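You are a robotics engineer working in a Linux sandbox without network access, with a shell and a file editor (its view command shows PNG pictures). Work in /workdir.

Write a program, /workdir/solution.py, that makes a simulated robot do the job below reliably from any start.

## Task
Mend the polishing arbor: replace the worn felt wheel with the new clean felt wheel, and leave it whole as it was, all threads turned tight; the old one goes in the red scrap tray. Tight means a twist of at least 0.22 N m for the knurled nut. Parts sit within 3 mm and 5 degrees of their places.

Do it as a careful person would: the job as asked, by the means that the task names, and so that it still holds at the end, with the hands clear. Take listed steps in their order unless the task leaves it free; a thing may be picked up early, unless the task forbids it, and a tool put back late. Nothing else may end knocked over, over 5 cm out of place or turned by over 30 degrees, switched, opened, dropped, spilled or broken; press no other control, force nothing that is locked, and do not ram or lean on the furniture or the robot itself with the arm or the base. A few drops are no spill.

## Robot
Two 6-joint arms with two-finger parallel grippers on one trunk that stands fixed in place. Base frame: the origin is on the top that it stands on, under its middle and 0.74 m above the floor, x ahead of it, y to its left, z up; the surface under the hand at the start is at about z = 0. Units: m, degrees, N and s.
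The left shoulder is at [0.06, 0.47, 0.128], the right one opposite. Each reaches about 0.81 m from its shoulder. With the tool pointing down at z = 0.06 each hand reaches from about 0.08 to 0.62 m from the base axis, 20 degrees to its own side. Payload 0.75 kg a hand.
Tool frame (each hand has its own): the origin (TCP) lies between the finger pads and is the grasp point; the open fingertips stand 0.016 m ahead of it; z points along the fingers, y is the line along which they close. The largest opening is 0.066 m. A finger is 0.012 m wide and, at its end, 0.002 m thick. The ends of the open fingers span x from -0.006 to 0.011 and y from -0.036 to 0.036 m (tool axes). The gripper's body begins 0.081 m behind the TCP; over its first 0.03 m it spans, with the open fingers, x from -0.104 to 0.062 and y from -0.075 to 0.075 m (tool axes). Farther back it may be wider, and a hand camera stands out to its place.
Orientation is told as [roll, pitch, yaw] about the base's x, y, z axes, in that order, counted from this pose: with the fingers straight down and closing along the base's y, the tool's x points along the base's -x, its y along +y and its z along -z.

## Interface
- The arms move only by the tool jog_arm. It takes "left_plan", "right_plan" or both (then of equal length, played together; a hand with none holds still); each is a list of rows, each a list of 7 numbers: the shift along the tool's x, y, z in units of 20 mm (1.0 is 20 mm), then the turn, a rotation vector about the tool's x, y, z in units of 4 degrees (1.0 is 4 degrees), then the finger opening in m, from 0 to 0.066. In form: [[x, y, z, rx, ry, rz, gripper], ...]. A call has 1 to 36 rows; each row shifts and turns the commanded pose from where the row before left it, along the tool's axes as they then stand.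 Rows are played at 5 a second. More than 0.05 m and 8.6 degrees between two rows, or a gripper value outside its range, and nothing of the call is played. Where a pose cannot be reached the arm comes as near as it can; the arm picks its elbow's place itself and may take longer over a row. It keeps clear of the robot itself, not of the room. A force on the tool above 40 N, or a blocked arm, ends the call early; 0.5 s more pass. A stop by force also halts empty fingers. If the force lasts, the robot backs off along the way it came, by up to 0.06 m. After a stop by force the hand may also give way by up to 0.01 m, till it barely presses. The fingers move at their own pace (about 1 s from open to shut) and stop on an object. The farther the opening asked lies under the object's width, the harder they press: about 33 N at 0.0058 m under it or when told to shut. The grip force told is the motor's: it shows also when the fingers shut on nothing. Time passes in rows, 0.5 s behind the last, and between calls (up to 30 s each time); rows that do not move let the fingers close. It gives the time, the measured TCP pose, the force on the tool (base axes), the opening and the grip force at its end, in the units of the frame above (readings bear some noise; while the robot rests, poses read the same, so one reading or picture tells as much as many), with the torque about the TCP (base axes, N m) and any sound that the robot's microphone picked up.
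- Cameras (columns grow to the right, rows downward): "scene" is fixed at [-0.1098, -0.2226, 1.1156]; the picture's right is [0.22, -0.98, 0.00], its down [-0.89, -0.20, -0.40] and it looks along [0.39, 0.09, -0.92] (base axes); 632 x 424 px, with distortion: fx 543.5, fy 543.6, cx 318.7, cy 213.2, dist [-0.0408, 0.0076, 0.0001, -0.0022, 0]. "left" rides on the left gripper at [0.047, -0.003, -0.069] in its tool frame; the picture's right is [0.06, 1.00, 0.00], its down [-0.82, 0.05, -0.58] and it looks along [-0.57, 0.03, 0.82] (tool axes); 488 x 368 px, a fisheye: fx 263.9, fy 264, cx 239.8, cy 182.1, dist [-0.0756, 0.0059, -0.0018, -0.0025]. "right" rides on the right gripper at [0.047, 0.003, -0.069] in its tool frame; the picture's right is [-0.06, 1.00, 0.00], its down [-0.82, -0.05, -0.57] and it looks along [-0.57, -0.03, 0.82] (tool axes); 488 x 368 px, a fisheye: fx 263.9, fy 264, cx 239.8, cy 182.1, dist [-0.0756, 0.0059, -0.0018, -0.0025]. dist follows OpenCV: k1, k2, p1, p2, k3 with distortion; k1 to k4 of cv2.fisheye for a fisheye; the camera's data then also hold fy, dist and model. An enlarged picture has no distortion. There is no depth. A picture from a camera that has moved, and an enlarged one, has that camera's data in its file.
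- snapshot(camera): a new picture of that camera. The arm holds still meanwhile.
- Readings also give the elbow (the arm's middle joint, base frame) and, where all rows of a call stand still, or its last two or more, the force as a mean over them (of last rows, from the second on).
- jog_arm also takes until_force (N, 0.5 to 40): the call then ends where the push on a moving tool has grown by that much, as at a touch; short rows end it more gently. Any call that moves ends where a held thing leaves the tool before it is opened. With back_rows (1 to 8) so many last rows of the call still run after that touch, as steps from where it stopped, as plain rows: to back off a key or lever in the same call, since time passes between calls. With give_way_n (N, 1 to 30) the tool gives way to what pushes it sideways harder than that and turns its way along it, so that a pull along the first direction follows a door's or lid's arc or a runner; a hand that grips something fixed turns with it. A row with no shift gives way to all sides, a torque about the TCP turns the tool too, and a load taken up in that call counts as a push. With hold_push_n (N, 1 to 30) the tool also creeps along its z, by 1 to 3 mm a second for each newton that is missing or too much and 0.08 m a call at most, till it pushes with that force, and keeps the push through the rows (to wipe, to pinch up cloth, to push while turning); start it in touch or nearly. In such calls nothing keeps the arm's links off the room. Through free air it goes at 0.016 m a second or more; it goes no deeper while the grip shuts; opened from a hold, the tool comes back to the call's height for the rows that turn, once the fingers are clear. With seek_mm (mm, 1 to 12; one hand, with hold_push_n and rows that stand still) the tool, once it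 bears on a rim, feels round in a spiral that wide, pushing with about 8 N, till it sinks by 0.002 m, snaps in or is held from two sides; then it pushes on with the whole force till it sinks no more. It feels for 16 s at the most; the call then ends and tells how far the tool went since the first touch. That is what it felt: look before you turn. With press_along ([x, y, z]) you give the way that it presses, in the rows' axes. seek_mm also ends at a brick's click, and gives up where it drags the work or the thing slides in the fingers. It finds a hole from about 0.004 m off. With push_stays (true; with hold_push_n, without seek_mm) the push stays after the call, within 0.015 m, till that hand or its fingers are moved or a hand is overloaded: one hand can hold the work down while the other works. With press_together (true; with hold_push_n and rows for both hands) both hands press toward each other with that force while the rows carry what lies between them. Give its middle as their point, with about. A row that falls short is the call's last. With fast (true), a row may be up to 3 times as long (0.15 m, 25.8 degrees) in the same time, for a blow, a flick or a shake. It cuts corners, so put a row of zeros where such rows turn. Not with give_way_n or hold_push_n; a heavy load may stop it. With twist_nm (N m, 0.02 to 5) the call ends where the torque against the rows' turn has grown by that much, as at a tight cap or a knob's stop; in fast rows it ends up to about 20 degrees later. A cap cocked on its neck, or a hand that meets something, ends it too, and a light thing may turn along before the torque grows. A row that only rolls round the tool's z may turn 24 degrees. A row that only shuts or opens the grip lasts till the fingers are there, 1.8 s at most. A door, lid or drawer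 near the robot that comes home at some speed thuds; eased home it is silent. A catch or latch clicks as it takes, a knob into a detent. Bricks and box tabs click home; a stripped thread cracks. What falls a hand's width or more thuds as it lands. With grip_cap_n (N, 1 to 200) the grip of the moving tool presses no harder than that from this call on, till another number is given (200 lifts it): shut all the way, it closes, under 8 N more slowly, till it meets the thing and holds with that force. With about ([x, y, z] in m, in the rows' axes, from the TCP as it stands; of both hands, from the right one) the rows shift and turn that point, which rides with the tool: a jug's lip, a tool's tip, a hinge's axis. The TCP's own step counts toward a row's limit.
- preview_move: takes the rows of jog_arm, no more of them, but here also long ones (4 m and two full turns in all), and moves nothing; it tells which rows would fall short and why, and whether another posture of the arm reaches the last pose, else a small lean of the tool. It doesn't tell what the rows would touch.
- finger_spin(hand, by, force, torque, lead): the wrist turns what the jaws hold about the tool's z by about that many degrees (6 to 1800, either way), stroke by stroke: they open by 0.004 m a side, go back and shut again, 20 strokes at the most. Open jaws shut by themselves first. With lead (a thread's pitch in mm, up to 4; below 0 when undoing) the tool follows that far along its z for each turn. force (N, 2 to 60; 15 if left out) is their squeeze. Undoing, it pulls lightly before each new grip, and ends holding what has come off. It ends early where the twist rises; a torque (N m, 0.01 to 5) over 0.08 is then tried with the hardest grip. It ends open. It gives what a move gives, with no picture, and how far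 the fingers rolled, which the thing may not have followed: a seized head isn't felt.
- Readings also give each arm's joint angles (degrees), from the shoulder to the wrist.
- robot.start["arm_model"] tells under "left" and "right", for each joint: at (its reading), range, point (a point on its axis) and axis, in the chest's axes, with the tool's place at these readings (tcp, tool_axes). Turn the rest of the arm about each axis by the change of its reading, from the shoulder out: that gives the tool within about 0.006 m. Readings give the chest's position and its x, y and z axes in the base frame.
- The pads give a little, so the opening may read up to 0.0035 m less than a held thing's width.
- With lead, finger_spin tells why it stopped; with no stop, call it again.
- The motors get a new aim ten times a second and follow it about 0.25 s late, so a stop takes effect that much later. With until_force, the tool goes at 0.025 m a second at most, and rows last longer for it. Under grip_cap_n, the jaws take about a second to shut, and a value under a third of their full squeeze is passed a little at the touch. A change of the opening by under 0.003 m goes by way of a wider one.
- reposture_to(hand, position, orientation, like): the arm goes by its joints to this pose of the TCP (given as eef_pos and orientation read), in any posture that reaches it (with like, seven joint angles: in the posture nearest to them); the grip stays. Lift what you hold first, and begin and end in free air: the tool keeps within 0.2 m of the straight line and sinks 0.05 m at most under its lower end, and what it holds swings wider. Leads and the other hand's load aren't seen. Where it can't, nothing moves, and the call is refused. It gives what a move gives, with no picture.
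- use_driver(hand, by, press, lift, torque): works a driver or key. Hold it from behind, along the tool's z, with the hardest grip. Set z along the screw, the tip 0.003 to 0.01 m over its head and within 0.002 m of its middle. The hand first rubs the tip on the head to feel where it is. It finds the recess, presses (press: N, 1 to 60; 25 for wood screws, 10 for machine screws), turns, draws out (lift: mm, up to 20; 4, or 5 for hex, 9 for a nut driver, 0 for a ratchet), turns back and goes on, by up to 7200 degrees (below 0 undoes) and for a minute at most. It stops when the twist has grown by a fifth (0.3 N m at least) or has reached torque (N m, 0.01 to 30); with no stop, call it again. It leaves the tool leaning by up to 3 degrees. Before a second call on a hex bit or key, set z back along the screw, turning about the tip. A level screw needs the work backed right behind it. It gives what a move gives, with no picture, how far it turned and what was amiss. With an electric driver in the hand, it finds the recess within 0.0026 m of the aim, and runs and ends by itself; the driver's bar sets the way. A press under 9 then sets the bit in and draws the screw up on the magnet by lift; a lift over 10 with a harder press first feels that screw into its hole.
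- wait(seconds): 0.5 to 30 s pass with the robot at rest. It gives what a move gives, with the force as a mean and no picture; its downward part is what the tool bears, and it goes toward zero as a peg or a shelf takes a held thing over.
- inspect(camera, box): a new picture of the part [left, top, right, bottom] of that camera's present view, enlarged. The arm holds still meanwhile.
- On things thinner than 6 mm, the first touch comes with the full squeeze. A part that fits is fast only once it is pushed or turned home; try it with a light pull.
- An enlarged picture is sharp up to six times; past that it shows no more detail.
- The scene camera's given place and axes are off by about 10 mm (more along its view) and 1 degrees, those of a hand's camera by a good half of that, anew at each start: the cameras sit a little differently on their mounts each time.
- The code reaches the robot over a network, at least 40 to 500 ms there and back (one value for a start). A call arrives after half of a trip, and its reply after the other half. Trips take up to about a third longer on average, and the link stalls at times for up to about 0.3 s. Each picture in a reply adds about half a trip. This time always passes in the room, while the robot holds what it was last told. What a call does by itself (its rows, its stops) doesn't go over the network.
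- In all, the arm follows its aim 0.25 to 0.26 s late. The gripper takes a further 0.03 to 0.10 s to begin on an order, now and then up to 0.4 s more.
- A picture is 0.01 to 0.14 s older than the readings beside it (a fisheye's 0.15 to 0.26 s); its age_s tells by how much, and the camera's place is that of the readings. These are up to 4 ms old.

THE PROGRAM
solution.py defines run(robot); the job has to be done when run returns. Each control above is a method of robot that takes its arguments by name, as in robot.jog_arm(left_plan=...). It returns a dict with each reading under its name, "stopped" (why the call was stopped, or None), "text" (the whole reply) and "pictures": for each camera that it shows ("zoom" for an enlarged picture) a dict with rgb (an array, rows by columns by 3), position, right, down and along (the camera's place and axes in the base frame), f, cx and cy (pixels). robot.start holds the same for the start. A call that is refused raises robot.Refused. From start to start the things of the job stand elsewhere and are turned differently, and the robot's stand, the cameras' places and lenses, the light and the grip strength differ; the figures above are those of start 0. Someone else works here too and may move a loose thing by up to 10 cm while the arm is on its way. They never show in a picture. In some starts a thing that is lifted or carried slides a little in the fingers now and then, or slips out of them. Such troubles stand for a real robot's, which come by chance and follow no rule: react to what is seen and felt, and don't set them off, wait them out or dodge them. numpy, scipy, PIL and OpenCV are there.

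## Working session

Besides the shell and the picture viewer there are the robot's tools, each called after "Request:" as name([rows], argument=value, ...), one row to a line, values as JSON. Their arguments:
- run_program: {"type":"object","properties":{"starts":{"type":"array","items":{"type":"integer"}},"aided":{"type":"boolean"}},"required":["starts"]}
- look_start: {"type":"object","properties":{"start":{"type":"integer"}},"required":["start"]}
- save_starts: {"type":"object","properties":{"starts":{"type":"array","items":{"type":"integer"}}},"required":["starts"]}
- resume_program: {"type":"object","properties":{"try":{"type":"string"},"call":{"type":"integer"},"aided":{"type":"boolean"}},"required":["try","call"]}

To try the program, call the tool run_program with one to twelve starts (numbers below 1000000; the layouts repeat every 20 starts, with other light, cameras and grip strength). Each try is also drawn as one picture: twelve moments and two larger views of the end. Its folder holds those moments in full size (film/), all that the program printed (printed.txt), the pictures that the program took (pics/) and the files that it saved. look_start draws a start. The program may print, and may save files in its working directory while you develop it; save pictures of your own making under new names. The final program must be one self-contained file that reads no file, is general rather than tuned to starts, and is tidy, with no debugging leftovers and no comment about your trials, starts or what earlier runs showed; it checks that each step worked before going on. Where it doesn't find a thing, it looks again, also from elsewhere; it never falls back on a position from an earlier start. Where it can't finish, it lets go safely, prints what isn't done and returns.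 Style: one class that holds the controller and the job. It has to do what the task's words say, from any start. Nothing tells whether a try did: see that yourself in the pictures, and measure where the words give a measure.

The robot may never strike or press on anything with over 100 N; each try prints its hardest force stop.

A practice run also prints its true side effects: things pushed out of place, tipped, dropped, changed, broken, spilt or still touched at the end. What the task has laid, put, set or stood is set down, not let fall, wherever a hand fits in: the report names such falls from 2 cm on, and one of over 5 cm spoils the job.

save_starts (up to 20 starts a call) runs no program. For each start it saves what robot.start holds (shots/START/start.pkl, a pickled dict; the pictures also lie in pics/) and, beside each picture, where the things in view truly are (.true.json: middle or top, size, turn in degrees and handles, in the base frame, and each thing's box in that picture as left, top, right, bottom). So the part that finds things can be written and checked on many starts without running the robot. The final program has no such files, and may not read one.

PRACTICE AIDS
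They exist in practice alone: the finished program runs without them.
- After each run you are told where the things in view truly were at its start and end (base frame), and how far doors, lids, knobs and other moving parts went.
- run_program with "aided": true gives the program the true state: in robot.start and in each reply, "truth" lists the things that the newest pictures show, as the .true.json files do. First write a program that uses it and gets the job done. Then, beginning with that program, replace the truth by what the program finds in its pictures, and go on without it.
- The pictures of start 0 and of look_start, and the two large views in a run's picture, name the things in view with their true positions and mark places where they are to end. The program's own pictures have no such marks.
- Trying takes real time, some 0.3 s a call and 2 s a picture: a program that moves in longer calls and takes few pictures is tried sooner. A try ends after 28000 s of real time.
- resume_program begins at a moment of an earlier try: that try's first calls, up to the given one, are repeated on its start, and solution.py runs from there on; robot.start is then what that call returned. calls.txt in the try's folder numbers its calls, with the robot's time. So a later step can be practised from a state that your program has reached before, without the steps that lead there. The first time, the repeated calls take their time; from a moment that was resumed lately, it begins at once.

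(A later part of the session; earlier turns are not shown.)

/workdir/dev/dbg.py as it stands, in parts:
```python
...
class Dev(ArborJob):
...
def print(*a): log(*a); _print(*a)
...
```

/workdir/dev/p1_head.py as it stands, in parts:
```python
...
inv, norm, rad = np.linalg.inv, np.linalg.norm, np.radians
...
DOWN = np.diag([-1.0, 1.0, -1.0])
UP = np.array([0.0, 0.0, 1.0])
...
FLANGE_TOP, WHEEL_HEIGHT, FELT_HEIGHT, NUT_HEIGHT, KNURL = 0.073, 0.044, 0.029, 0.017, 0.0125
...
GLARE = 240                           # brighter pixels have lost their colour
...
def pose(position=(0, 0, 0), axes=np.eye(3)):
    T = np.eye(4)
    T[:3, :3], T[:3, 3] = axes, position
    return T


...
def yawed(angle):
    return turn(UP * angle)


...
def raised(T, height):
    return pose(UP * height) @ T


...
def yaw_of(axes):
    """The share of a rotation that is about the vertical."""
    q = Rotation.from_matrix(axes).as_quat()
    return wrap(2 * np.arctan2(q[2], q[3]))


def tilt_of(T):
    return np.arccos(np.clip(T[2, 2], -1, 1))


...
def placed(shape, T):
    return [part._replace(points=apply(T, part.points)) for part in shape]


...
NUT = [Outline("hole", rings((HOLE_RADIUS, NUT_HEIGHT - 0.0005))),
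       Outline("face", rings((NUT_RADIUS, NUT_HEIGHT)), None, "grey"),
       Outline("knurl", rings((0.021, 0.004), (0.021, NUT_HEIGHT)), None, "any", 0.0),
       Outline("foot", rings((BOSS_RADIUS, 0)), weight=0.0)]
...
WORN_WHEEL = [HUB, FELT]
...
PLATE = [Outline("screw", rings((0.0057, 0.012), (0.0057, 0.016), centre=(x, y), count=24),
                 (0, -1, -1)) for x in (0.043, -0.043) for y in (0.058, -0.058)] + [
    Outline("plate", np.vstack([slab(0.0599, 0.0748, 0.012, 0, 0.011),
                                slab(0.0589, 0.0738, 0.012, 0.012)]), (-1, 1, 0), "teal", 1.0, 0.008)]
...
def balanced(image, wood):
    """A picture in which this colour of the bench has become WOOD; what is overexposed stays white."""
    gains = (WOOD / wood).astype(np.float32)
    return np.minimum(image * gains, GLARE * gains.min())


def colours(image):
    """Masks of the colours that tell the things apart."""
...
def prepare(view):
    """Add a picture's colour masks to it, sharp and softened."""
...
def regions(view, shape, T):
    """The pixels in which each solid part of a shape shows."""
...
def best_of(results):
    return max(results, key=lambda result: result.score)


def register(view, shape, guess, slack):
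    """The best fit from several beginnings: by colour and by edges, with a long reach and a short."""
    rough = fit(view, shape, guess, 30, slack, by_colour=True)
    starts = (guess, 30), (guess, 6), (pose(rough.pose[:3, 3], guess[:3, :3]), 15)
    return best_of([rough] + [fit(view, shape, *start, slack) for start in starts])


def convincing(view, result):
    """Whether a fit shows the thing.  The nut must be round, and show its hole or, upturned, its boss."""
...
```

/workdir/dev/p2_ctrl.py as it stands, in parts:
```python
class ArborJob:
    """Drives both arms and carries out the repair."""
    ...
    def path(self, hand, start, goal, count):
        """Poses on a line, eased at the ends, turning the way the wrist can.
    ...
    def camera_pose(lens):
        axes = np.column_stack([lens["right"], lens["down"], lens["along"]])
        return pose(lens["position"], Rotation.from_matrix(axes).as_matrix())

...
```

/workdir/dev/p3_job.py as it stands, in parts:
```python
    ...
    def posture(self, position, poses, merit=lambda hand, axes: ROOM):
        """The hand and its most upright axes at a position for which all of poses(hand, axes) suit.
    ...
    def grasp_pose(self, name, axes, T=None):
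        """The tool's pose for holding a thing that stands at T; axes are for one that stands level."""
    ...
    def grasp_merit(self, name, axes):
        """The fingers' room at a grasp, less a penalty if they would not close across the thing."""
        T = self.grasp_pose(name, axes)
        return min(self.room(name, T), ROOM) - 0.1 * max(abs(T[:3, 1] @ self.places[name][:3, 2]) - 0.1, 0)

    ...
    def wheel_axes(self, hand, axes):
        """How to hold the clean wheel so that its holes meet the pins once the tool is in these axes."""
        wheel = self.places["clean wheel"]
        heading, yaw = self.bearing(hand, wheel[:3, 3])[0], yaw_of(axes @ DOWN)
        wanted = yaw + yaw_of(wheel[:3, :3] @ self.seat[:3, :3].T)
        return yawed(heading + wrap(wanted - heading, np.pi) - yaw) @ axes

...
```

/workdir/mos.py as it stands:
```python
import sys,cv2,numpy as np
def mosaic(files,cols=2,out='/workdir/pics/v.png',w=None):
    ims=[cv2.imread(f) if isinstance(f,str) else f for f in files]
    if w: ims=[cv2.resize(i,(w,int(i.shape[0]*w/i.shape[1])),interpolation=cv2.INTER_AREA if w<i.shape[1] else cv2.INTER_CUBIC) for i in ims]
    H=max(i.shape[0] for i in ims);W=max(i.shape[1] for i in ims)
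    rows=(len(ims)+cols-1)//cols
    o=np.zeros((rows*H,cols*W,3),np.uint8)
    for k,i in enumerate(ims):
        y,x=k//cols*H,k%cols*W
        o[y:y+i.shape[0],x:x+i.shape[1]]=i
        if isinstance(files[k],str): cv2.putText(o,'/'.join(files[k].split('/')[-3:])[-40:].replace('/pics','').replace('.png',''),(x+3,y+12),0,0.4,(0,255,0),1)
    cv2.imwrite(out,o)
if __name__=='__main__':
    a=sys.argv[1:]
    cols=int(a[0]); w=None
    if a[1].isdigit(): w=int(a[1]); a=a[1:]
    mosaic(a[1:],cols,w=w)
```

Request:
run_program(starts=[640010,640011,640012,640013,640014,640015,640016,640017,640018,640019])

```text
start 640010: the program ran to its end; ended at 245 s after 209 calls; force stops 1, the hardest at 41 N; side effects: none; picture: runs/084_start640010/film.png
truly, at the start (base frame, m): clean felt wheel middle [0.282, 0.21, 0.022], turned 117.0 degrees; knurled nut middle [0.255, -0.03, 0.126], turned -90.0 degrees; worn felt wheel middle [0.255, -0.03, 0.095], turned -90.0 degrees; felt scrap top [0.26, -0.26, 0.004], turned -93.0 degrees; red scrap tray middle [0.26, -0.26, 0.015], turned -93.0 degrees; leaflet middle [0.555, 0.012, 0.133], turned -84.0 degrees
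truly, at the end (base frame, m): clean felt wheel middle [0.282, 0.21, 0.022], turned 117.0 degrees; knurled nut middle [0.255, -0.03, 0.136], turned 36.0 degrees; worn felt wheel middle [0.255, -0.03, 0.095], turned -90.0 degrees; felt scrap top [0.26, -0.26, 0.004], turned -93.0 degrees; red scrap tray middle [0.26, -0.26, 0.015], turned -93.0 degrees
Setback: the nut slipped out of the fingers.
Setback: the hand's camera does not show the arbor.
Setback: the nut slipped out of the fingers.
Setback: the hand's camera does not show the arbor.
Setback: the hand's camera does not show the arbor.
Setback: the hand's camera does not show the arbor.
Setback: the hand's camera does not show the arbor.
Setback: the hand's camera does not show the arbor.
Setback: the hand's camera does not show the arbor.
Setback: the hand's camera does not show the arbor.
Stopped: there were too many setbacks. Not done: take off the nut; put the worn wheel in the tray; mount the clean wheel; put on the nut and tighten it.

start 640011: the program ran to its end; ended at 584 s after 395 calls; force stops 0; side effects: none; picture: runs/084_start640011/film.png
truly, at the start (base frame, m): clean felt wheel middle [0.185, 0.279, 0.022], turned 171.0 degrees; knurled nut middle [0.205, 0.07, 0.126], turned -90.0 degrees; worn felt wheel middle [0.205, 0.07, 0.095], turned -90.0 degrees; felt scrap top [0.21, -0.16, 0.004], turned -93.0 degrees; leaflet middle [0.487, 0.118, 0.133], turned -93.0 degrees
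truly, at the end (base frame, m): clean felt wheel middle [0.205, 0.07, 0.095], turned 90.0 degrees; knurled nut middle [0.205, 0.07, 0.126], turned 164.0 degrees; worn felt wheel middle [0.21, -0.159, 0.026], turned -100.0 degrees; felt scrap top [0.211, -0.158, 0.004], turned -93.0 degrees; red scrap tray middle [0.211, -0.158, 0.015], turned -93.0 degrees; leaflet middle [0.487, 0.118, 0.133], turned -93.0 degrees
Setback: the clean wheel slipped out of the fingers.
The nut is turned home with a twist of 0.45 N m.
Done: the clean wheel is on, its nut is tight, and the worn wheel is in the tray.

start 640012: the program ran to its end; ended at 543 s after 346 calls; force stops 0; side effects: none; picture: runs/084_start640012/film.png
truly, at the start (base frame, m): clean felt wheel middle [0.337, 0.184, 0.022], turned -48.0 degrees; knurled nut middle [0.305, 0.02, 0.126], turned -90.0 degrees; worn felt wheel middle [0.305, 0.02, 0.095], turned -90.0 degrees; felt scrap top [0.31, -0.21, 0.004], turned -93.0 degrees; red scrap tray middle [0.31, -0.21, 0.015], turned -93.0 degrees; leaflet middle [0.592, 0.074, 0.133], turned -88.0 degrees
truly, at the end (base frame, m): clean felt wheel middle [0.305, 0.02, 0.095], turned -91.0 degrees; knurled nut middle [0.305, 0.02, 0.126], turned 135.0 degrees; worn felt wheel middle [0.31, -0.205, 0.026], turned -106.0 degrees; felt scrap top [0.311, -0.209, 0.004], turned -93.0 degrees; red scrap tray middle [0.311, -0.209, 0.015], turned -93.0 degrees
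The nut is turned home with a twist of 0.50 N m.
Done: the clean wheel is on, its nut is tight, and the worn wheel is in the tray.

start 640013: the program ran to its end; ended at 527 s after 365 calls; force stops 0; side effects: none; picture: runs/084_start640013/film.png
truly, at the start (base frame, m): clean felt wheel middle [0.309, 0.22, 0.022], turned -146.0 degrees; knurled nut middle [0.305, 0.07, 0.126], turned -90.0 degrees; worn felt wheel middle [0.305, 0.07, 0.095], turned -90.0 degrees; felt scrap top [0.31, -0.16, 0.004], turned -93.0 degrees; red scrap tray middle [0.31, -0.16, 0.015], turned -93.0 degrees; leaflet middle [0.554, 0.171, 0.133], turned -82.0 degrees
truly, at the end (base frame, m): clean felt wheel middle [0.305, 0.07, 0.095], turned 88.0 degrees; knurled nut middle [0.305, 0.07, 0.126], turned 146.0 degrees; worn felt wheel middle [0.313, -0.155, 0.026], turned -102.0 degrees; felt scrap top [0.311, -0.158, 0.004], turned -93.0 degrees; red scrap tray middle [0.311, -0.158, 0.015], turned -93.0 degrees; leaflet middle [0.554, 0.171, 0.133], turned -82.0 degrees
Setback: the nut slipped out of the fingers.
Setback: the nut slipped out of the fingers.
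The nut is turned home with a twist of 0.49 N m.
Done: the clean wheel is on, its nut is tight, and the worn wheel is in the tray.

start 640014: the program ran to its end; ended at 552 s after 427 calls; force stops 1, the hardest at 40 N; side effects: none; picture: runs/084_start640014/film.png
truly, at the start (base frame, m): clean felt wheel middle [0.345, 0.169, 0.022], turned -164.0 degrees; knurled nut middle [0.305, 0.02, 0.126], turned -90.0 degrees; worn felt wheel middle [0.305, 0.02, 0.095], turned -90.0 degrees; felt scrap top [0.31, -0.21, 0.004], turned -93.0 degrees; red scrap tray middle [0.31, -0.21, 0.015], turned -93.0 degrees; leaflet middle [0.591, 0.0, 0.133], turned -94.0 degrees
truly, at the end (base frame, m): clean felt wheel middle [0.305, 0.02, 0.095], turned -90.0 degrees; knurled nut middle [0.305, 0.02, 0.126], turned 22.0 degrees; worn felt wheel middle [0.311, -0.206, 0.026], turned -106.0 degrees; felt scrap top [0.311, -0.209, 0.004], turned -93.0 degrees; red scrap tray middle [0.311, -0.209, 0.015], turned -93.0 degrees
Setback: the nut slipped out of the fingers.
Setback: the nut slipped out of the fingers.
Setback: the nut does not sit square in the fingers.
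Setback: the nut slipped out of the fingers.
The nut is turned home with a twist of 0.51 N m.
Done: the clean wheel is on, its nut is tight, and the worn wheel is in the tray.

start 640015: the program ran to its end; ended at 474 s after 339 calls; force stops 0; side effects: none; picture: runs/084_start640015/film.png
truly, at the start (base frame, m): clean felt wheel middle [0.106, 0.134, 0.022], turned -170.0 degrees; knurled nut middle [0.205, -0.03, 0.126], turned -90.0 degrees; worn felt wheel middle [0.205, -0.03, 0.095], turned -90.0 degrees; felt scrap top [0.21, -0.26, 0.004], turned -93.0 degrees; leaflet middle [0.482, 0.013, 0.133], turned -99.0 degrees; red scrap tray middle [0.21, -0.26, 0.015], turned -93.0 degrees
truly, at the end (base frame, m): clean felt wheel middle [0.205, -0.03, 0.095], turned -90.0 degrees; knurled nut middle [0.205, -0.03, 0.126], turned 151.0 degrees; worn felt wheel middle [0.211, -0.26, 0.026], turned -109.0 degrees; felt scrap top [0.21, -0.26, 0.004], turned -93.0 degrees; red scrap tray middle [0.21, -0.26, 0.015], turned -93.0 degrees
The nut is turned home with a twist of 0.50 N m.
Done: the clean wheel is on, its nut is tight, and the worn wheel is in the tray.

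start 640016: the program ran to its end; ended at 279 s after 228 calls; force stops 0; side effects: none; picture: runs/084_start640016/film.png
truly, at the start (base frame, m): clean felt wheel middle [0.396, 0.079, 0.022], turned 167.0 degrees; knurled nut middle [0.305, -0.03, 0.126], turned -90.0 degrees; worn felt wheel middle [0.305, -0.03, 0.095], turned -90.0 degrees; felt scrap top [0.31, -0.26, 0.004], turned -93.0 degrees; red scrap tray middle [0.31, -0.26, 0.015], turned -93.0 degrees; leaflet middle [0.595, -0.131, 0.133], turned -93.0 degrees
truly, at the end (base frame, m): clean felt wheel middle [0.391, 0.065, 0.022], turned 8.0 degrees; knurled nut middle [0.143, -0.183, 0.009], turned -89.0 degrees; worn felt wheel middle [0.31, -0.259, 0.026], turned -109.0 degrees; felt scrap top [0.31, -0.26, 0.004], turned -93.0 degrees; red scrap tray middle [0.31, -0.26, 0.015], turned -93.0 degrees; leaflet middle [0.595, -0.131, 0.133], turned -93.0 degrees
Setback: the worn wheel slipped out of the fingers.
Setback: the worn wheel slipped out of the fingers.
Setback: the clean wheel slipped out of the fingers.
Stopped: the work is out of reach. Not done: mount the clean wheel; put on the nut and tighten it.

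start 640017: the program ran to its end; ended at 644 s after 380 calls; force stops 0; side effects: none; picture: runs/084_start640017/film.png
truly, at the start (base frame, m): clean felt wheel middle [0.174, 0.263, 0.022], turned 39.0 degrees; knurled nut middle [0.255, 0.02, 0.126], turned -90.0 degrees; worn felt wheel middle [0.255, 0.02, 0.095], turned -90.0 degrees; felt scrap top [0.26, -0.21, 0.004], turned -93.0 degrees; red scrap tray middle [0.26, -0.21, 0.015], turned -93.0 degrees; leaflet middle [0.558, -0.056, 0.133], turned -100.0 degrees
truly, at the end (base frame, m): clean felt wheel middle [0.255, 0.02, 0.095], turned 90.0 degrees; knurled nut middle [0.255, 0.02, 0.126], turned 134.0 degrees; worn felt wheel middle [0.259, -0.204, 0.026], turned -104.0 degrees; felt scrap top [0.26, -0.209, 0.004], turned -93.0 degrees; red scrap tray middle [0.26, -0.209, 0.015], turned -93.0 degrees
The nut is turned home with a twist of 0.51 N m.
Done: the clean wheel is on, its nut is tight, and the worn wheel is in the tray.

start 640018: the program ran to its end; ended at 535 s after 357 calls; force stops 0; side effects: none; picture: runs/084_start640018/film.png
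truly, at the start (base frame, m): clean felt wheel middle [0.188, 0.249, 0.022], turned 4.0 degrees; knurled nut middle [0.255, 0.02, 0.126], turned -90.0 degrees; worn felt wheel middle [0.255, 0.02, 0.095], turned -90.0 degrees; felt scrap top [0.26, -0.21, 0.004], turned -93.0 degrees; red scrap tray middle [0.26, -0.21, 0.015], turned -93.0 degrees; leaflet middle [0.539, 0.118, 0.133], turned -83.0 degrees
truly, at the end (base frame, m): clean felt wheel middle [0.255, 0.02, 0.095], turned -90.0 degrees; knurled nut middle [0.255, 0.02, 0.126], turned 153.0 degrees; worn felt wheel middle [0.261, -0.211, 0.026], turned -106.0 degrees; felt scrap top [0.26, -0.21, 0.004], turned -93.0 degrees; red scrap tray middle [0.26, -0.21, 0.015], turned -93.0 degrees; leaflet middle [0.539, 0.118, 0.133], turned -83.0 degrees
The nut is turned home with a twist of 0.51 N m.
Done: the clean wheel is on, its nut is tight, and the worn wheel is in the tray.

start 640019: the program ran to its end; ended at 452 s after 348 calls; force stops 0; side effects: none; picture: runs/084_start640019/film.png
truly, at the start (base frame, m): clean felt wheel middle [0.161, 0.236, 0.022], turned 43.0 degrees; knurled nut middle [0.205, 0.02, 0.126], turned -90.0 degrees; worn felt wheel middle [0.205, 0.02, 0.095], turned -90.0 degrees; felt scrap top [0.21, -0.21, 0.004], turned -93.0 degrees; leaflet middle [0.458, 0.117, 0.133], turned -78.0 degrees; red scrap tray middle [0.21, -0.21, 0.015], turned -93.0 degrees
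truly, at the end (base frame, m): clean felt wheel middle [0.205, 0.02, 0.095], turned 90.0 degrees; knurled nut middle [0.205, 0.02, 0.126], turned 151.0 degrees; worn felt wheel middle [0.21, -0.208, 0.026], turned -103.0 degrees; felt scrap top [0.211, -0.209, 0.004], turned -93.0 degrees; red scrap tray middle [0.211, -0.209, 0.015], turned -93.0 degrees; leaflet middle [0.458, 0.117, 0.133], turned -78.0 degrees
The nut is turned home with a twist of 0.49 N m.
Done: the clean wheel is on, its nut is tight, and the worn wheel is in the tray.
```

```bash
cd /workdir; cp solution.py final_084.py; ls runs/084_start640010/pics/*.png | sed 's/.*\///' | tr '\n' ' '; sed -n 60,210p runs/084_start640010/calls.txt | awk '{printf "%s:%s%s ", $1,$2,substr($4,1,1)} END {print ""}'; python3 mos.py 6 260 $(ls runs/084_start640010/pics/*zoom.png | sed -n 17,46p)
```

```text
000_left.png 000_right.png 000_scene.png 005_zoom.png 006_zoom.png 007_zoom.png 008_zoom.png 009_zoom.png 010_zoom.png 011_zoom.png 012_zoom.png 013_zoom.png 017_zoom.png 020_zoom.png 024_zoom.png 029_zoom.png 040_zoom.png 053_zoom.png 063_zoom.png 074_zoom.png 084_zoom.png 095_zoom.png 107_zoom.png 120_zoom.png 125_zoom.png 126_zoom.png 127_zoom.png 130_zoom.png 131_zoom.png 132_zoom.png 136_zoom.png 137_zoom.png 138_zoom.png 141_zoom.png 144_zoom.png 149_zoom.png 161_zoom.png 167_zoom.png 168_zoom.png 169_zoom.png 172_zoom.png 173_zoom.png 174_zoom.png 177_zoom.png 178_zoom.png 180_zoom.png 183_zoom.png 184_zoom.png 185_zoom.png 188_zoom.png 189_zoom.png 190_zoom.png 193_zoom.png 195_zoom.png 196_zoom.png 199_zoom.png 200_zoom.png 201_zoom.png 204_zoom.png 205_zoom.png 206_zoom.png 209_zoom.png 210_zoom.png 212_zoom.png 215_zoom.png 216_zoom.png 217_zoom.png 220_zoom.png 221_zoom.png 222_zoom.png 225_zoom.png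 226_zoom.png 227_zoom.png 231_zoom.png 232_zoom.png 233_zoom.png 236_zoom.png 237_zoom.png 238_zoom.png 60:85.3w 61:85.5i 62:86.6j 63:87.5j 64:89.2j 65:92.7j 66:94.1j 67:97.6j 68:98.8w 69:98.9i 70:100.1j 71:101.6j 72:105.2j 73:106.0j 74:106.9j 75:108.4j 76:111.9j 77:113.0w 78:113.2i 79:114.4j 80:115.2j 81:116.7j 82:120.2j 83:121.1j 84:121.9j 85:123.4j 86:126.9j 87:128.1w 88:128.2i 89:129.4j 90:130.3j 91:132.0j 92:135.4j 93:136.3j 94:138.6j 95:139.5j 96:141.5j 97:143.2j 98:144.4w 99:144.6i 100:151.2j 101:152.0j 102:153.2w 103:153.4i 104:153.8i 105:154.2i 106:155.7j 107:156.8w 108:157.0i 109:157.4i 110:157.8i 111:159.3j 112:160.5w 113:160.6i 114:161.1i 115:161.5i 116:163.0j 117:164.1w 118:164.3i 119:165.8j 120:167.0w 121:167.2i 122:168.9j 123:171.0j 124:172.1w 125:172.3i 126:173.5j 127:174.4j 128:175.3j 129:176.2j 130:177.7j 131:179.8j 132:180.6j 133:182.5j 134:184.2j 135:185.4w 136:185.5i 137:186.9j 138:189.4j 139:190.3j 140:191.4w 141:191.6i 142:192.0i 143:192.5i 144:193.9j 145:195.1w 146:195.2i 147:195.7i 148:196.1i 149:197.7j 150:198.8w 151:199.0i 152:199.4i 153:199.8i 154:201.4j 155:202.5w 156:202.7i 157:203.1i 158:203.6i 159:205.1j 160:206.2w 161:206.4i 162:206.8i 163:207.2i 164:208.7j 165:209.9w 166:210.0i 167:210.5i 168:210.9i 169:212.3j 170:213.5w 171:213.7i 172:214.1i 173:214.5i 174:216.0j 175:217.2w 176:217.3i 177:217.8i 178:218.2i 179:219.7j 180:220.8w 181:221.0i 182:221.4i 183:221.8i 184:223.5j 185:224.6w 186:224.8i 187:225.2i 188:225.6i 189:227.1j 190:228.3w 191:228.4i 192:228.9i 193:229.3i 194:230.8j 195:231.9w 196:232.1i 197:232.6i 198:233.0i 199:234.5j 200:235.6w 201:235.8i 202:236.3i 203:236.7i 204:238.2j 205:239.4w 206:239.6i 207:240.0i 208:240.5i 209:245.2j 
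```

View /workdir/pics/v.png

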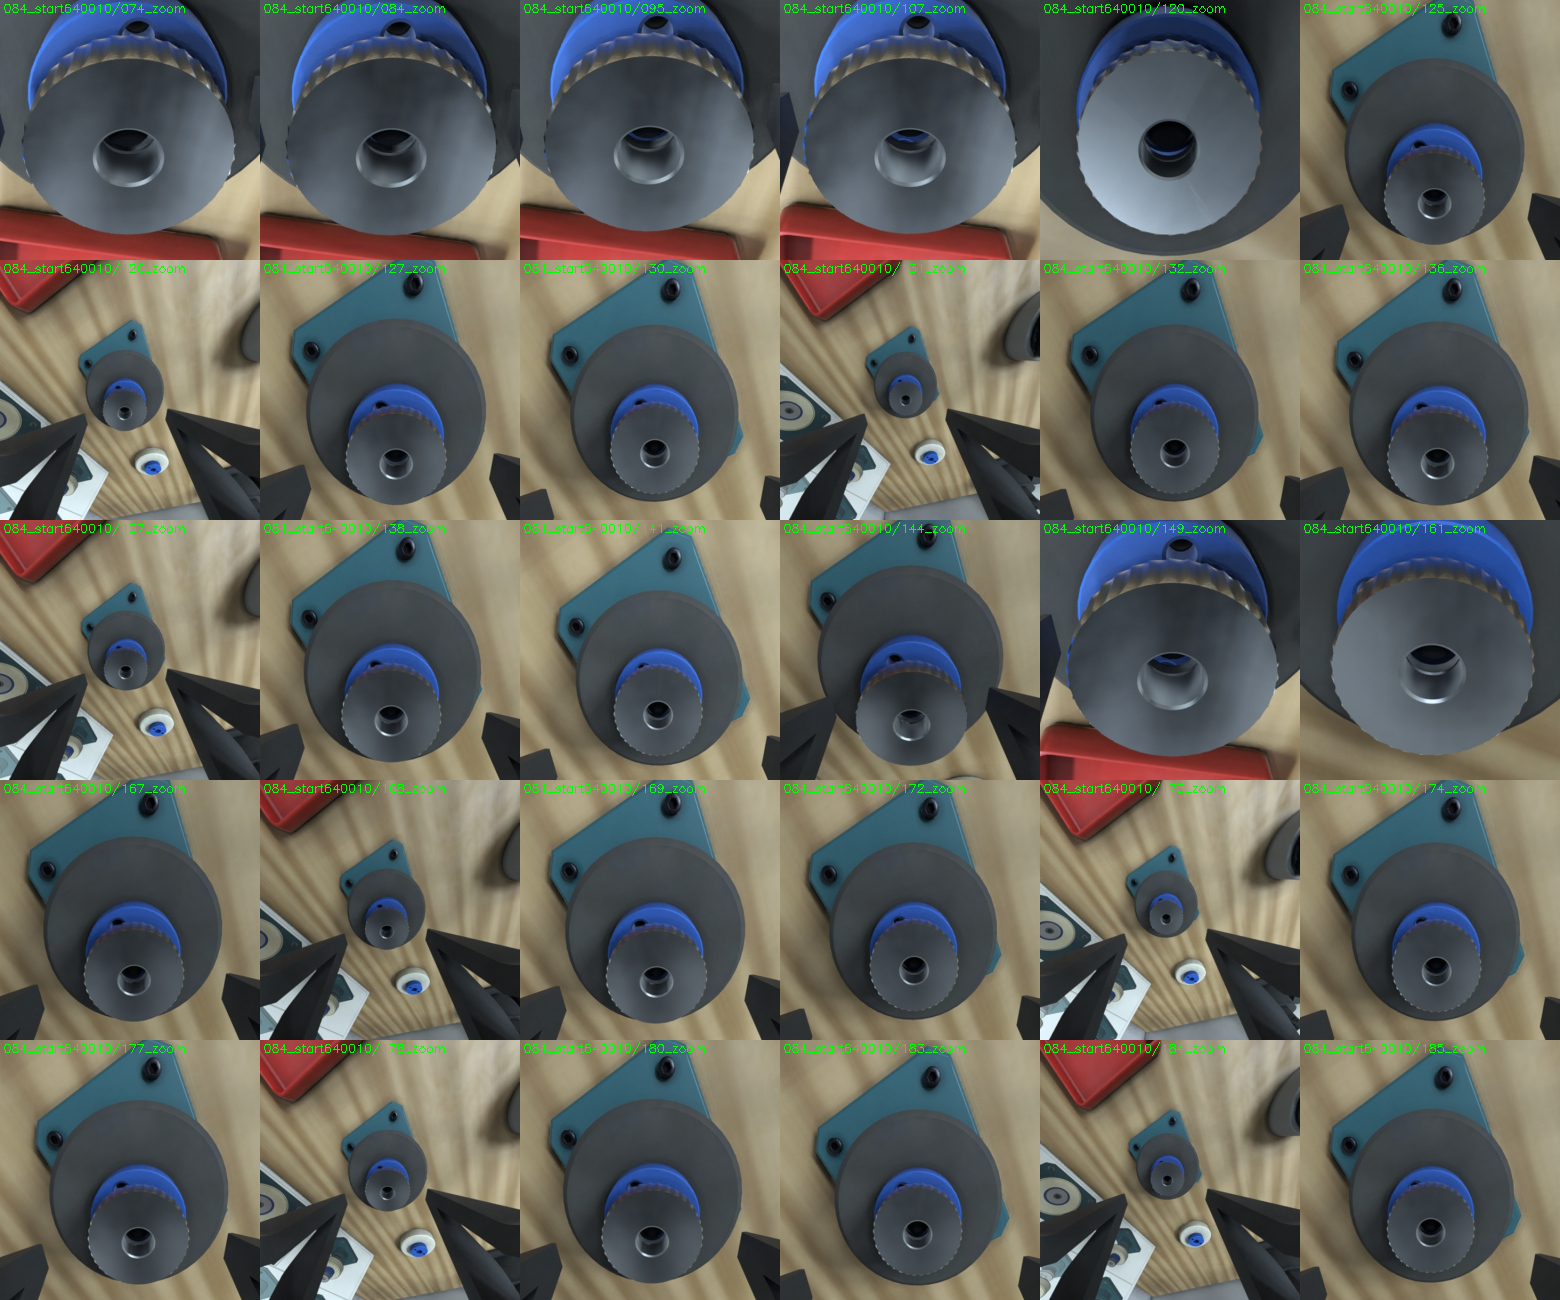

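```bash
cd /workdir; cat dev/off.sh; cat runs/084_start640010/pics/172_zoom.json; echo; cat > dev/t81.py <<'EOF'
import sys,json; sys.path.insert(0,'/workdir')
import importlib.util
spec=importlib.util.spec_from_file_location('sol',sys.argv[1]); S=importlib.util.module_from_spec(spec); spec.loader.exec_module(S)
globals().update({k:v for k,v in vars(S).items() if not k.startswith('__')})
np.set_printoptions(precision=1,suppress=True)
D='/workdir/runs/084_start640010/pics/'
def load(n,wood):
    j=json.load(open(D+n+'_zoom.json')); rgb=cv2.imread(D+n+'_zoom.png')[...,::-1]
    image=cv2.GaussianBlur(rgb.astype(np.float32),(0,0),0.8)
    v=SimpleNamespace(name='right',image=image,glare=image.max(axis=2)>GLARE,camera=ArborJob.camera_pose(j),f=j['f'],centre=np.array([j['cx'],j['cy']]))
    v.hidden=np.zeros(image.shape[:2],bool)
    for _ in range(2):
        w=colours(balanced(image,wood))['wood']&~v.glare
        if w.mean()>0.15: wood[:]=np.median(image[w],axis=0)
    v.image=balanced(image,wood); return prepare(v)
wood=np.array([140.,120,85])
A=pose([0.255,-0.03,0])
for n in '125 127 130 136 138 141 167 169 172 177 183'.split():
    v=load(n,wood)
    base=placed(WORN_WHEEL,pose(UP*FLANGE_TOP))+PLATE
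    out=[]
    for h in (0.127,):
        shape=placed(NUT,pose(UP*h))+base
        r=best_of(register(v,shape,pose(d)@A,(0.02,0.1,0.1)) for d in ([0,0,0],[.008,0,0],[-.008,0,0],[0,.008,0],[0,-.008,0]))
        m=regions(v,shape,r.pose)
        print(n,h,wood,convincing(v,r),'%.2f weak %.2f'%(r.score,r.weakest),{k:round(float(x),2) for k,x in r.scores.items()},'fills',{p.name:round(float(v.colours[p.colour][m[p.name]].mean()),2) for p in shape if p.colour},'felt',np.median(v.image[m['felt']],axis=0))
        rn=register(v,NUT,raised(r.pose,h),(0.02,0.1,0.1)); print('     nut alone %.2f'%rn.score,(inv(r.pose)@rn.pose)[:3,3]*1e3)
EOF
python3 dev/t81.py final_084.py
```

```text
#!/bin/bash
# offline test: off.sh script.py
mkdir -p /tmp/off; rm -f /tmp/off/*; cd /workdir/dev; cat p1_head.py p2_ctrl.py $(ls p3_job.py 2>/dev/null) dbg.py $1 > /tmp/off/t.py; cd /tmp/off; python3 t.py
{"position": [0.2346, -0.0723, 0.2831], "right": [-0.9101, 0.414, 0.0201], "down": [0.3437, 0.7267, 0.5948], "along": [0.2316, 0.5482, -0.8036], "f": 539.8, "cx": 243.1, "cy": 522.0, "age_s": 0.171}
125 0.127 [138.8 128.3 101.8] True 0.67 weak 0.67 {'hole': 0.6, 'face': 0.4, 'knurl': 0.0, 'foot': 0.0, 'hub': 0.49, 'felt': 0.88, 'screw': 0.67, 'plate': 0.8} fills {'face': 0.97, 'knurl': 1.0, 'hub': 0.96, 'felt': 0.97, 'plate': 0.91} felt [59.7 57.2 54.3]
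     nut alone 0.69 [ -0.2  -0.4 127.6]
127 0.127 [149.9 138.5 110.1] True 0.68 weak 0.68 {'hole': 0.67, 'face': 0.42, 'knurl': 0.0, 'foot': 0.0, 'hub': 0.48, 'felt': 0.89, 'screw': 0.65, 'plate': 0.82} fills {'face': 0.97, 'knurl': 1.0, 'hub': 0.96, 'felt': 0.97, 'plate': 0.91} felt [60.4 57.8 54.7]
     nut alone 0.62 [ -0.3  -0.6 128. ]
130 0.127 [155.1 143.6 114.3] True 0.72 weak 0.69 {'hole': 0.74, 'face': 0.36, 'knurl': 0.0, 'foot': 0.0, 'hub': 0.52, 'felt': 0.88, 'screw': 0.73, 'plate': 0.88} fills {'face': 0.99, 'knurl': 1.0, 'hub': 0.96, 'felt': 0.97, 'plate': 0.92} felt [60.6 57.9 54.6]
     nut alone 0.58 [ -0.2  -0.6 128.5]
136 0.127 [146.2 135.1 107.3] True 0.68 weak 0.67 {'hole': 0.79, 'face': 0.39, 'knurl': 0.0, 'foot': 0.0, 'hub': 0.36, 'felt': 0.87, 'screw': 0.68, 'plate': 0.84} fills {'face': 0.98, 'knurl': 1.0, 'hub': 0.98, 'felt': 0.97, 'plate': 0.9} felt [60.4 57.8 54.7]
     nut alone 0.60 [ -0.4  -0.7 128.1]
138 0.127 [148.3 137.4 109.2] True 0.67 weak 0.66 {'hole': 0.79, 'face': 0.35, 'knurl': 0.0, 'foot': 0.0, 'hub': 0.48, 'felt': 0.87, 'screw': 0.64, 'plate': 0.81} fills {'face': 0.98, 'knurl': 1.0, 'hub': 0.97, 'felt': 0.97, 'plate': 0.9} felt [60.  57.3 54.3]
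     nut alone 0.49 [ -0.8  -1.1 128.9]
141 0.127 [159.7 147.9 117.9] True 0.74 weak 0.73 {'hole': 0.74, 'face': 0.36, 'knurl': 0.0, 'foot': 0.0, 'hub': 0.61, 'felt': 0.91, 'screw': 0.71, 'plate': 0.86} fills {'face': 0.99, 'knurl': 1.0, 'hub': 0.97, 'felt': 0.97, 'plate': 0.91} felt [60.7 57.9 54.5]
     nut alone 0.61 [ -0.4  -0.5 128.4]
167 0.127 [135.7 125.4  99.5] True 0.69 weak 0.68 {'hole': 0.67, 'face': 0.43, 'knurl': 0.0, 'foot': 0.0, 'hub': 0.57, 'felt': 0.87, 'screw': 0.59, 'plate': 0.82} fills {'face': 0.97, 'knurl': 1.0, 'hub': 0.96, 'felt': 0.97, 'plate': 0.91} felt [59.4 57.  54.1]
     nut alone 0.61 [ -0.4  -0.9 128.2]
169 0.127 [151.3 139.9 111.3] True 0.70 weak 0.69 {'hole': 0.69, 'face': 0.43, 'knurl': 0.0, 'foot': 0.0, 'hub': 0.49, 'felt': 0.9, 'screw': 0.61, 'plate': 0.89} fills {'face': 0.98, 'knurl': 1.0, 'hub': 0.96, 'felt': 0.97, 'plate': 0.91} felt [60.4 57.8 54.7]
     nut alone 0.48 [ -1.8  -2.1 130.9]
172 0.127 [142.  131.5 104.5] True 0.73 weak 0.70 {'hole': 0.72, 'face': 0.4, 'knurl': 0.0, 'foot': 0.0, 'hub': 0.58, 'felt': 0.9, 'screw': 0.67, 'plate': 0.85} fills {'face': 0.99, 'knurl': 1.0, 'hub': 0.96, 'felt': 0.97, 'plate': 0.92} felt [59.9 57.3 54.2]
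     nut alone 0.64 [  0.   -0.6 128.1]
177 0.127 [147.2 136.  108.1] True 0.69 weak 0.68 {'hole': 0.6, 'face': 0.4, 'knurl': 0.0, 'foot': 0.0, 'hub': 0.47, 'felt': 0.92, 'screw': 0.64, 'plate': 0.85} fills {'face': 0.98, 'knurl': 1.0, 'hub': 0.97, 'felt': 0.97, 'plate': 0.9} felt [60.3 57.7 54.6]
     nut alone 0.45 [ -1.8  -2.  130.9]
183 0.127 [145.8 134.9 107.3] True 0.74 weak 0.72 {'hole': 0.74, 'face': 0.43, 'knurl': 0.0, 'foot': 0.0, 'hub': 0.62, 'felt': 0.9, 'screw': 0.65, 'plate': 0.83} fills {'face': 0.99, 'knurl': 1.0, 'hub': 0.97, 'felt': 0.97, 'plate': 0.91} felt [60.1 57.6 54.3]
     nut alone 0.62 [ -0.   -0.6 128.2]
```

```bash
cd /workdir; sed -e "s/for h in (0.127,)/for h in (0.123,0.125,0.130,0.133,0.137)/" -e "s/'125 127 130 136 138 141 167 169 172 177 183'/'167 172'/" -e "/nut alone/d" -e "s/,'fills'.*$/)/" dev/t81.py > dev/t82.py; cat >> dev/t82.py <<'EOF'
for n in ('120','161'):
    v=load(n,wood)
    for h in (0.127,0.117):
        r=register(v,NUT,raised(A,h),(0.02,0.1,0.1)); print(n,h,convincing(v,r),'%.2f'%r.score,{k:round(float(x),2) for k,x in r.scores.items()},r.pose[:3,3]*1e3,np.degrees(tilt_of(r.pose)))
EOF
python3 dev/t82.py final_084.py; cat > dev/t83.py <<'EOF'
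import glob
f=sorted(glob.glob('/workdir/runs/082_start260416/state_scrap_worn_wheel.pkl'))[0]
j=Dev(SimpleNamespace(start={},Refused=Exception),f)
name='clean wheel'
print(j.places[name][:3,3],j.seat[:3,3],np.degrees(yaw_of(j.seat[:3,:3])))
for xy in ((0.391,0.065),(0.396,0.079)):
  for yaw in range(-82,98,15):
    j.places[name]=pose([*xy,0],yawed(rad(yaw)))
    try:
        hand,axes=j.posture(j.seat[:3,3],lambda hand,axes:[j.grasp_pose(name,axes,j.seat),j.grasp_pose(name,j.wheel_axes(hand,axes))]); r=hand+' lean %.0f'%np.degrees(tilt_of(axes@DOWN))
    except Trouble: r='NONE'
    try:
        hand,axes=j.posture(j.places[name][:3,3],lambda _,axes:[j.grasp_pose(name,axes)],lambda hand,axes:j.grasp_merit(name,axes)); r2=hand+' lean %.0f merit %.3f'%(np.degrees(tilt_of(axes@DOWN)),j.grasp_merit(name,axes))
    except Trouble: r2='NONE'
    print(xy,yaw,r,'| alone',r2)
EOF
dev/off.sh t83.py
```

```text
167 0.123 [135.8 125.6  99.6] False 0.60 weak 0.57 {'hole': 0.1, 'face': 0.04, 'knurl': 0.0, 'foot': 0.0, 'hub': 0.69, 'felt': 0.86, 'screw': 0.61, 'plate': 0.91}
167 0.125 [135.8 125.6  99.6] False 0.62 weak 0.60 {'hole': 0.02, 'face': 0.12, 'knurl': 0.0, 'foot': 0.0, 'hub': 0.71, 'felt': 0.89, 'screw': 0.65, 'plate': 0.91}
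167 0.13 [135.8 125.6  99.6] True 0.67 weak 0.65 {'hole': 0.3, 'face': 0.35, 'knurl': 0.0, 'foot': 0.0, 'hub': 0.64, 'felt': 0.91, 'screw': 0.65, 'plate': 0.84}
167 0.133 [135.8 125.6  99.6] False 0.57 weak 0.52 {'hole': 0.14, 'face': 0.07, 'knurl': 0.0, 'foot': 0.0, 'hub': 0.69, 'felt': 0.83, 'screw': 0.65, 'plate': 0.89}
167 0.137 [135.8 125.6  99.6] False 0.55 weak 0.51 {'hole': 0.07, 'face': 0.05, 'knurl': 0.0, 'foot': 0.0, 'hub': 0.65, 'felt': 0.86, 'screw': 0.54, 'plate': 0.9}
172 0.123 [142.  131.5 104.5] False 0.63 weak 0.62 {'hole': 0.08, 'face': 0.1, 'knurl': 0.0, 'foot': 0.0, 'hub': 0.65, 'felt': 0.89, 'screw': 0.62, 'plate': 0.85}
172 0.125 [142.  131.5 104.5] False 0.65 weak 0.61 {'hole': 0.05, 'face': 0.18, 'knurl': 0.0, 'foot': 0.0, 'hub': 0.63, 'felt': 0.88, 'screw': 0.69, 'plate': 0.88}
172 0.13 [142.  131.5 104.5] True 0.68 weak 0.66 {'hole': 0.31, 'face': 0.24, 'knurl': 0.0, 'foot': 0.0, 'hub': 0.65, 'felt': 0.89, 'screw': 0.69, 'plate': 0.86}
172 0.133 [142.  131.5 104.5] False 0.63 weak 0.62 {'hole': 0.1, 'face': 0.08, 'knurl': 0.0, 'foot': 0.0, 'hub': 0.64, 'felt': 0.9, 'screw': 0.67, 'plate': 0.89}
172 0.137 [142.  131.5 104.5] False 0.62 weak 0.61 {'hole': 0.1, 'face': 0.1, 'knurl': 0.0, 'foot': 0.0, 'hub': 0.68, 'felt': 0.87, 'screw': 0.67, 'plate': 0.88}
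120 0.127 True 0.58 {'hole': 0.7, 'face': 0.54, 'knurl': 0.0, 'foot': 0.0} [255.  -23.6 132.7] 2.0153960647066804
120 0.117 True 0.68 {'hole': 0.64, 'face': 0.69, 'knurl': 0.0, 'foot': 0.0} [254.1 -23.9 131. ] 1.9728361199004434
161 0.127 True 0.75 {'hole': 0.57, 'face': 0.81, 'knurl': 0.0, 'foot': 0.0} [249.5 -24.4 131.1] 1.7645921941165386
161 0.117 False 0.39 {'hole': 0.14, 'face': 0.48, 'knurl': 0.0, 'foot': 0.0} [248.5 -24.9 133.7] 9.38515700581677
[0.3946 0.0833 0.    ] [ 0.3019 -0.0249  0.073 ] 89.52591473503108
(0.391, 0.065) -82 left lean 18 | alone left lean 14 merit 0.014
(0.391, 0.065) -67 left lean 18 | alone left lean 14 merit 0.014
(0.391, 0.065) -52 left lean 20 | alone left lean 14 merit 0.014
(0.391, 0.065) -37 left lean 22 | alone left lean 14 merit 0.014
(0.391, 0.065) -22 left lean 22 | alone left lean 14 merit 0.014
(0.391, 0.065) -7 left lean 20 | alone left lean 14 merit 0.014
(0.391, 0.065) 8 left lean 18 | alone left lean 14 merit 0.014
(0.391, 0.065) 23 left lean 18 | alone left lean 14 merit 0.014
(0.391, 0.065) 38 left lean 18 | alone left lean 14 merit 0.014
(0.391, 0.065) 53 left lean 18 | alone left lean 14 merit 0.014
(0.391, 0.065) 68 left lean 18 | alone left lean 14 merit 0.014
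(0.391, 0.065) 83 left lean 18 | alone left lean 14 merit 0.014
(0.396, 0.079) -82 left lean 18 | alone left lean 10 merit 0.014
(0.396, 0.079) -67 left lean 18 | alone left lean 10 merit 0.014
(0.396, 0.079) -52 left lean 18 | alone left lean 10 merit 0.014
(0.396, 0.079) -37 left lean 18 | alone left lean 10 merit 0.014
(0.396, 0.079) -22 left lean 20 | alone left lean 10 merit 0.014
(0.396, 0.079) -7 left lean 20 | alone left lean 10 merit 0.014
(0.396, 0.079) 8 left lean 18 | alone left lean 10 merit 0.014
(0.396, 0.079) 23 left lean 18 | alone left lean 10 merit 0.014
(0.396, 0.079) 38 left lean 18 | alone left lean 10 merit 0.014
(0.396, 0.079) 53 left lean 18 | alone left lean 10 merit 0.014
(0.396, 0.079) 68 left lean 18 | alone left lean 10 merit 0.014
(0.396, 0.079) 83 left lean 18 | alone left lean 10 merit 0.014
```

```bash
cd /workdir; sed -n 170,230p runs/084_start640016/calls.txt | awk '{printf "%s:%s%s ", $1,$2,substr($4,1,1)} END {print ""}'; python3 mos.py 5 260 $(ls runs/084_start640016/pics/*zoom.png | tail -14) $(ls runs/084_start640016/film/* | tail -1)
```

```text
170:206.1j 171:207.9j 172:210.9j 173:212.0w 174:212.1i 175:215.0j 176:216.6j 177:217.7w 178:217.8i 179:218.0i 180:219.2j 181:219.9j 182:220.7j 183:221.5j 184:222.3j 185:223.1j 186:223.9j 187:225.3j 188:226.9j 189:227.9w 190:228.0i 191:230.1j 192:232.3j 193:236.9j 194:237.9w 195:238.0i 196:239.0j 197:240.1w 198:240.2i 199:241.6j 200:242.4j 201:247.2j 202:248.3j 203:249.4w 204:249.5i 205:250.7j 206:251.8w 207:251.8i 208:253.0j 209:254.1w 210:254.2i 211:255.1j 212:256.7j 213:259.7j 214:260.8w 215:260.9i 216:262.7j 217:267.2j 218:268.0j 219:270.0j 220:271.6j 221:272.6w 222:272.7i 223:273.0i 224:273.2i 225:273.5i 226:273.7i 227:273.9i 228:278.6j 
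```

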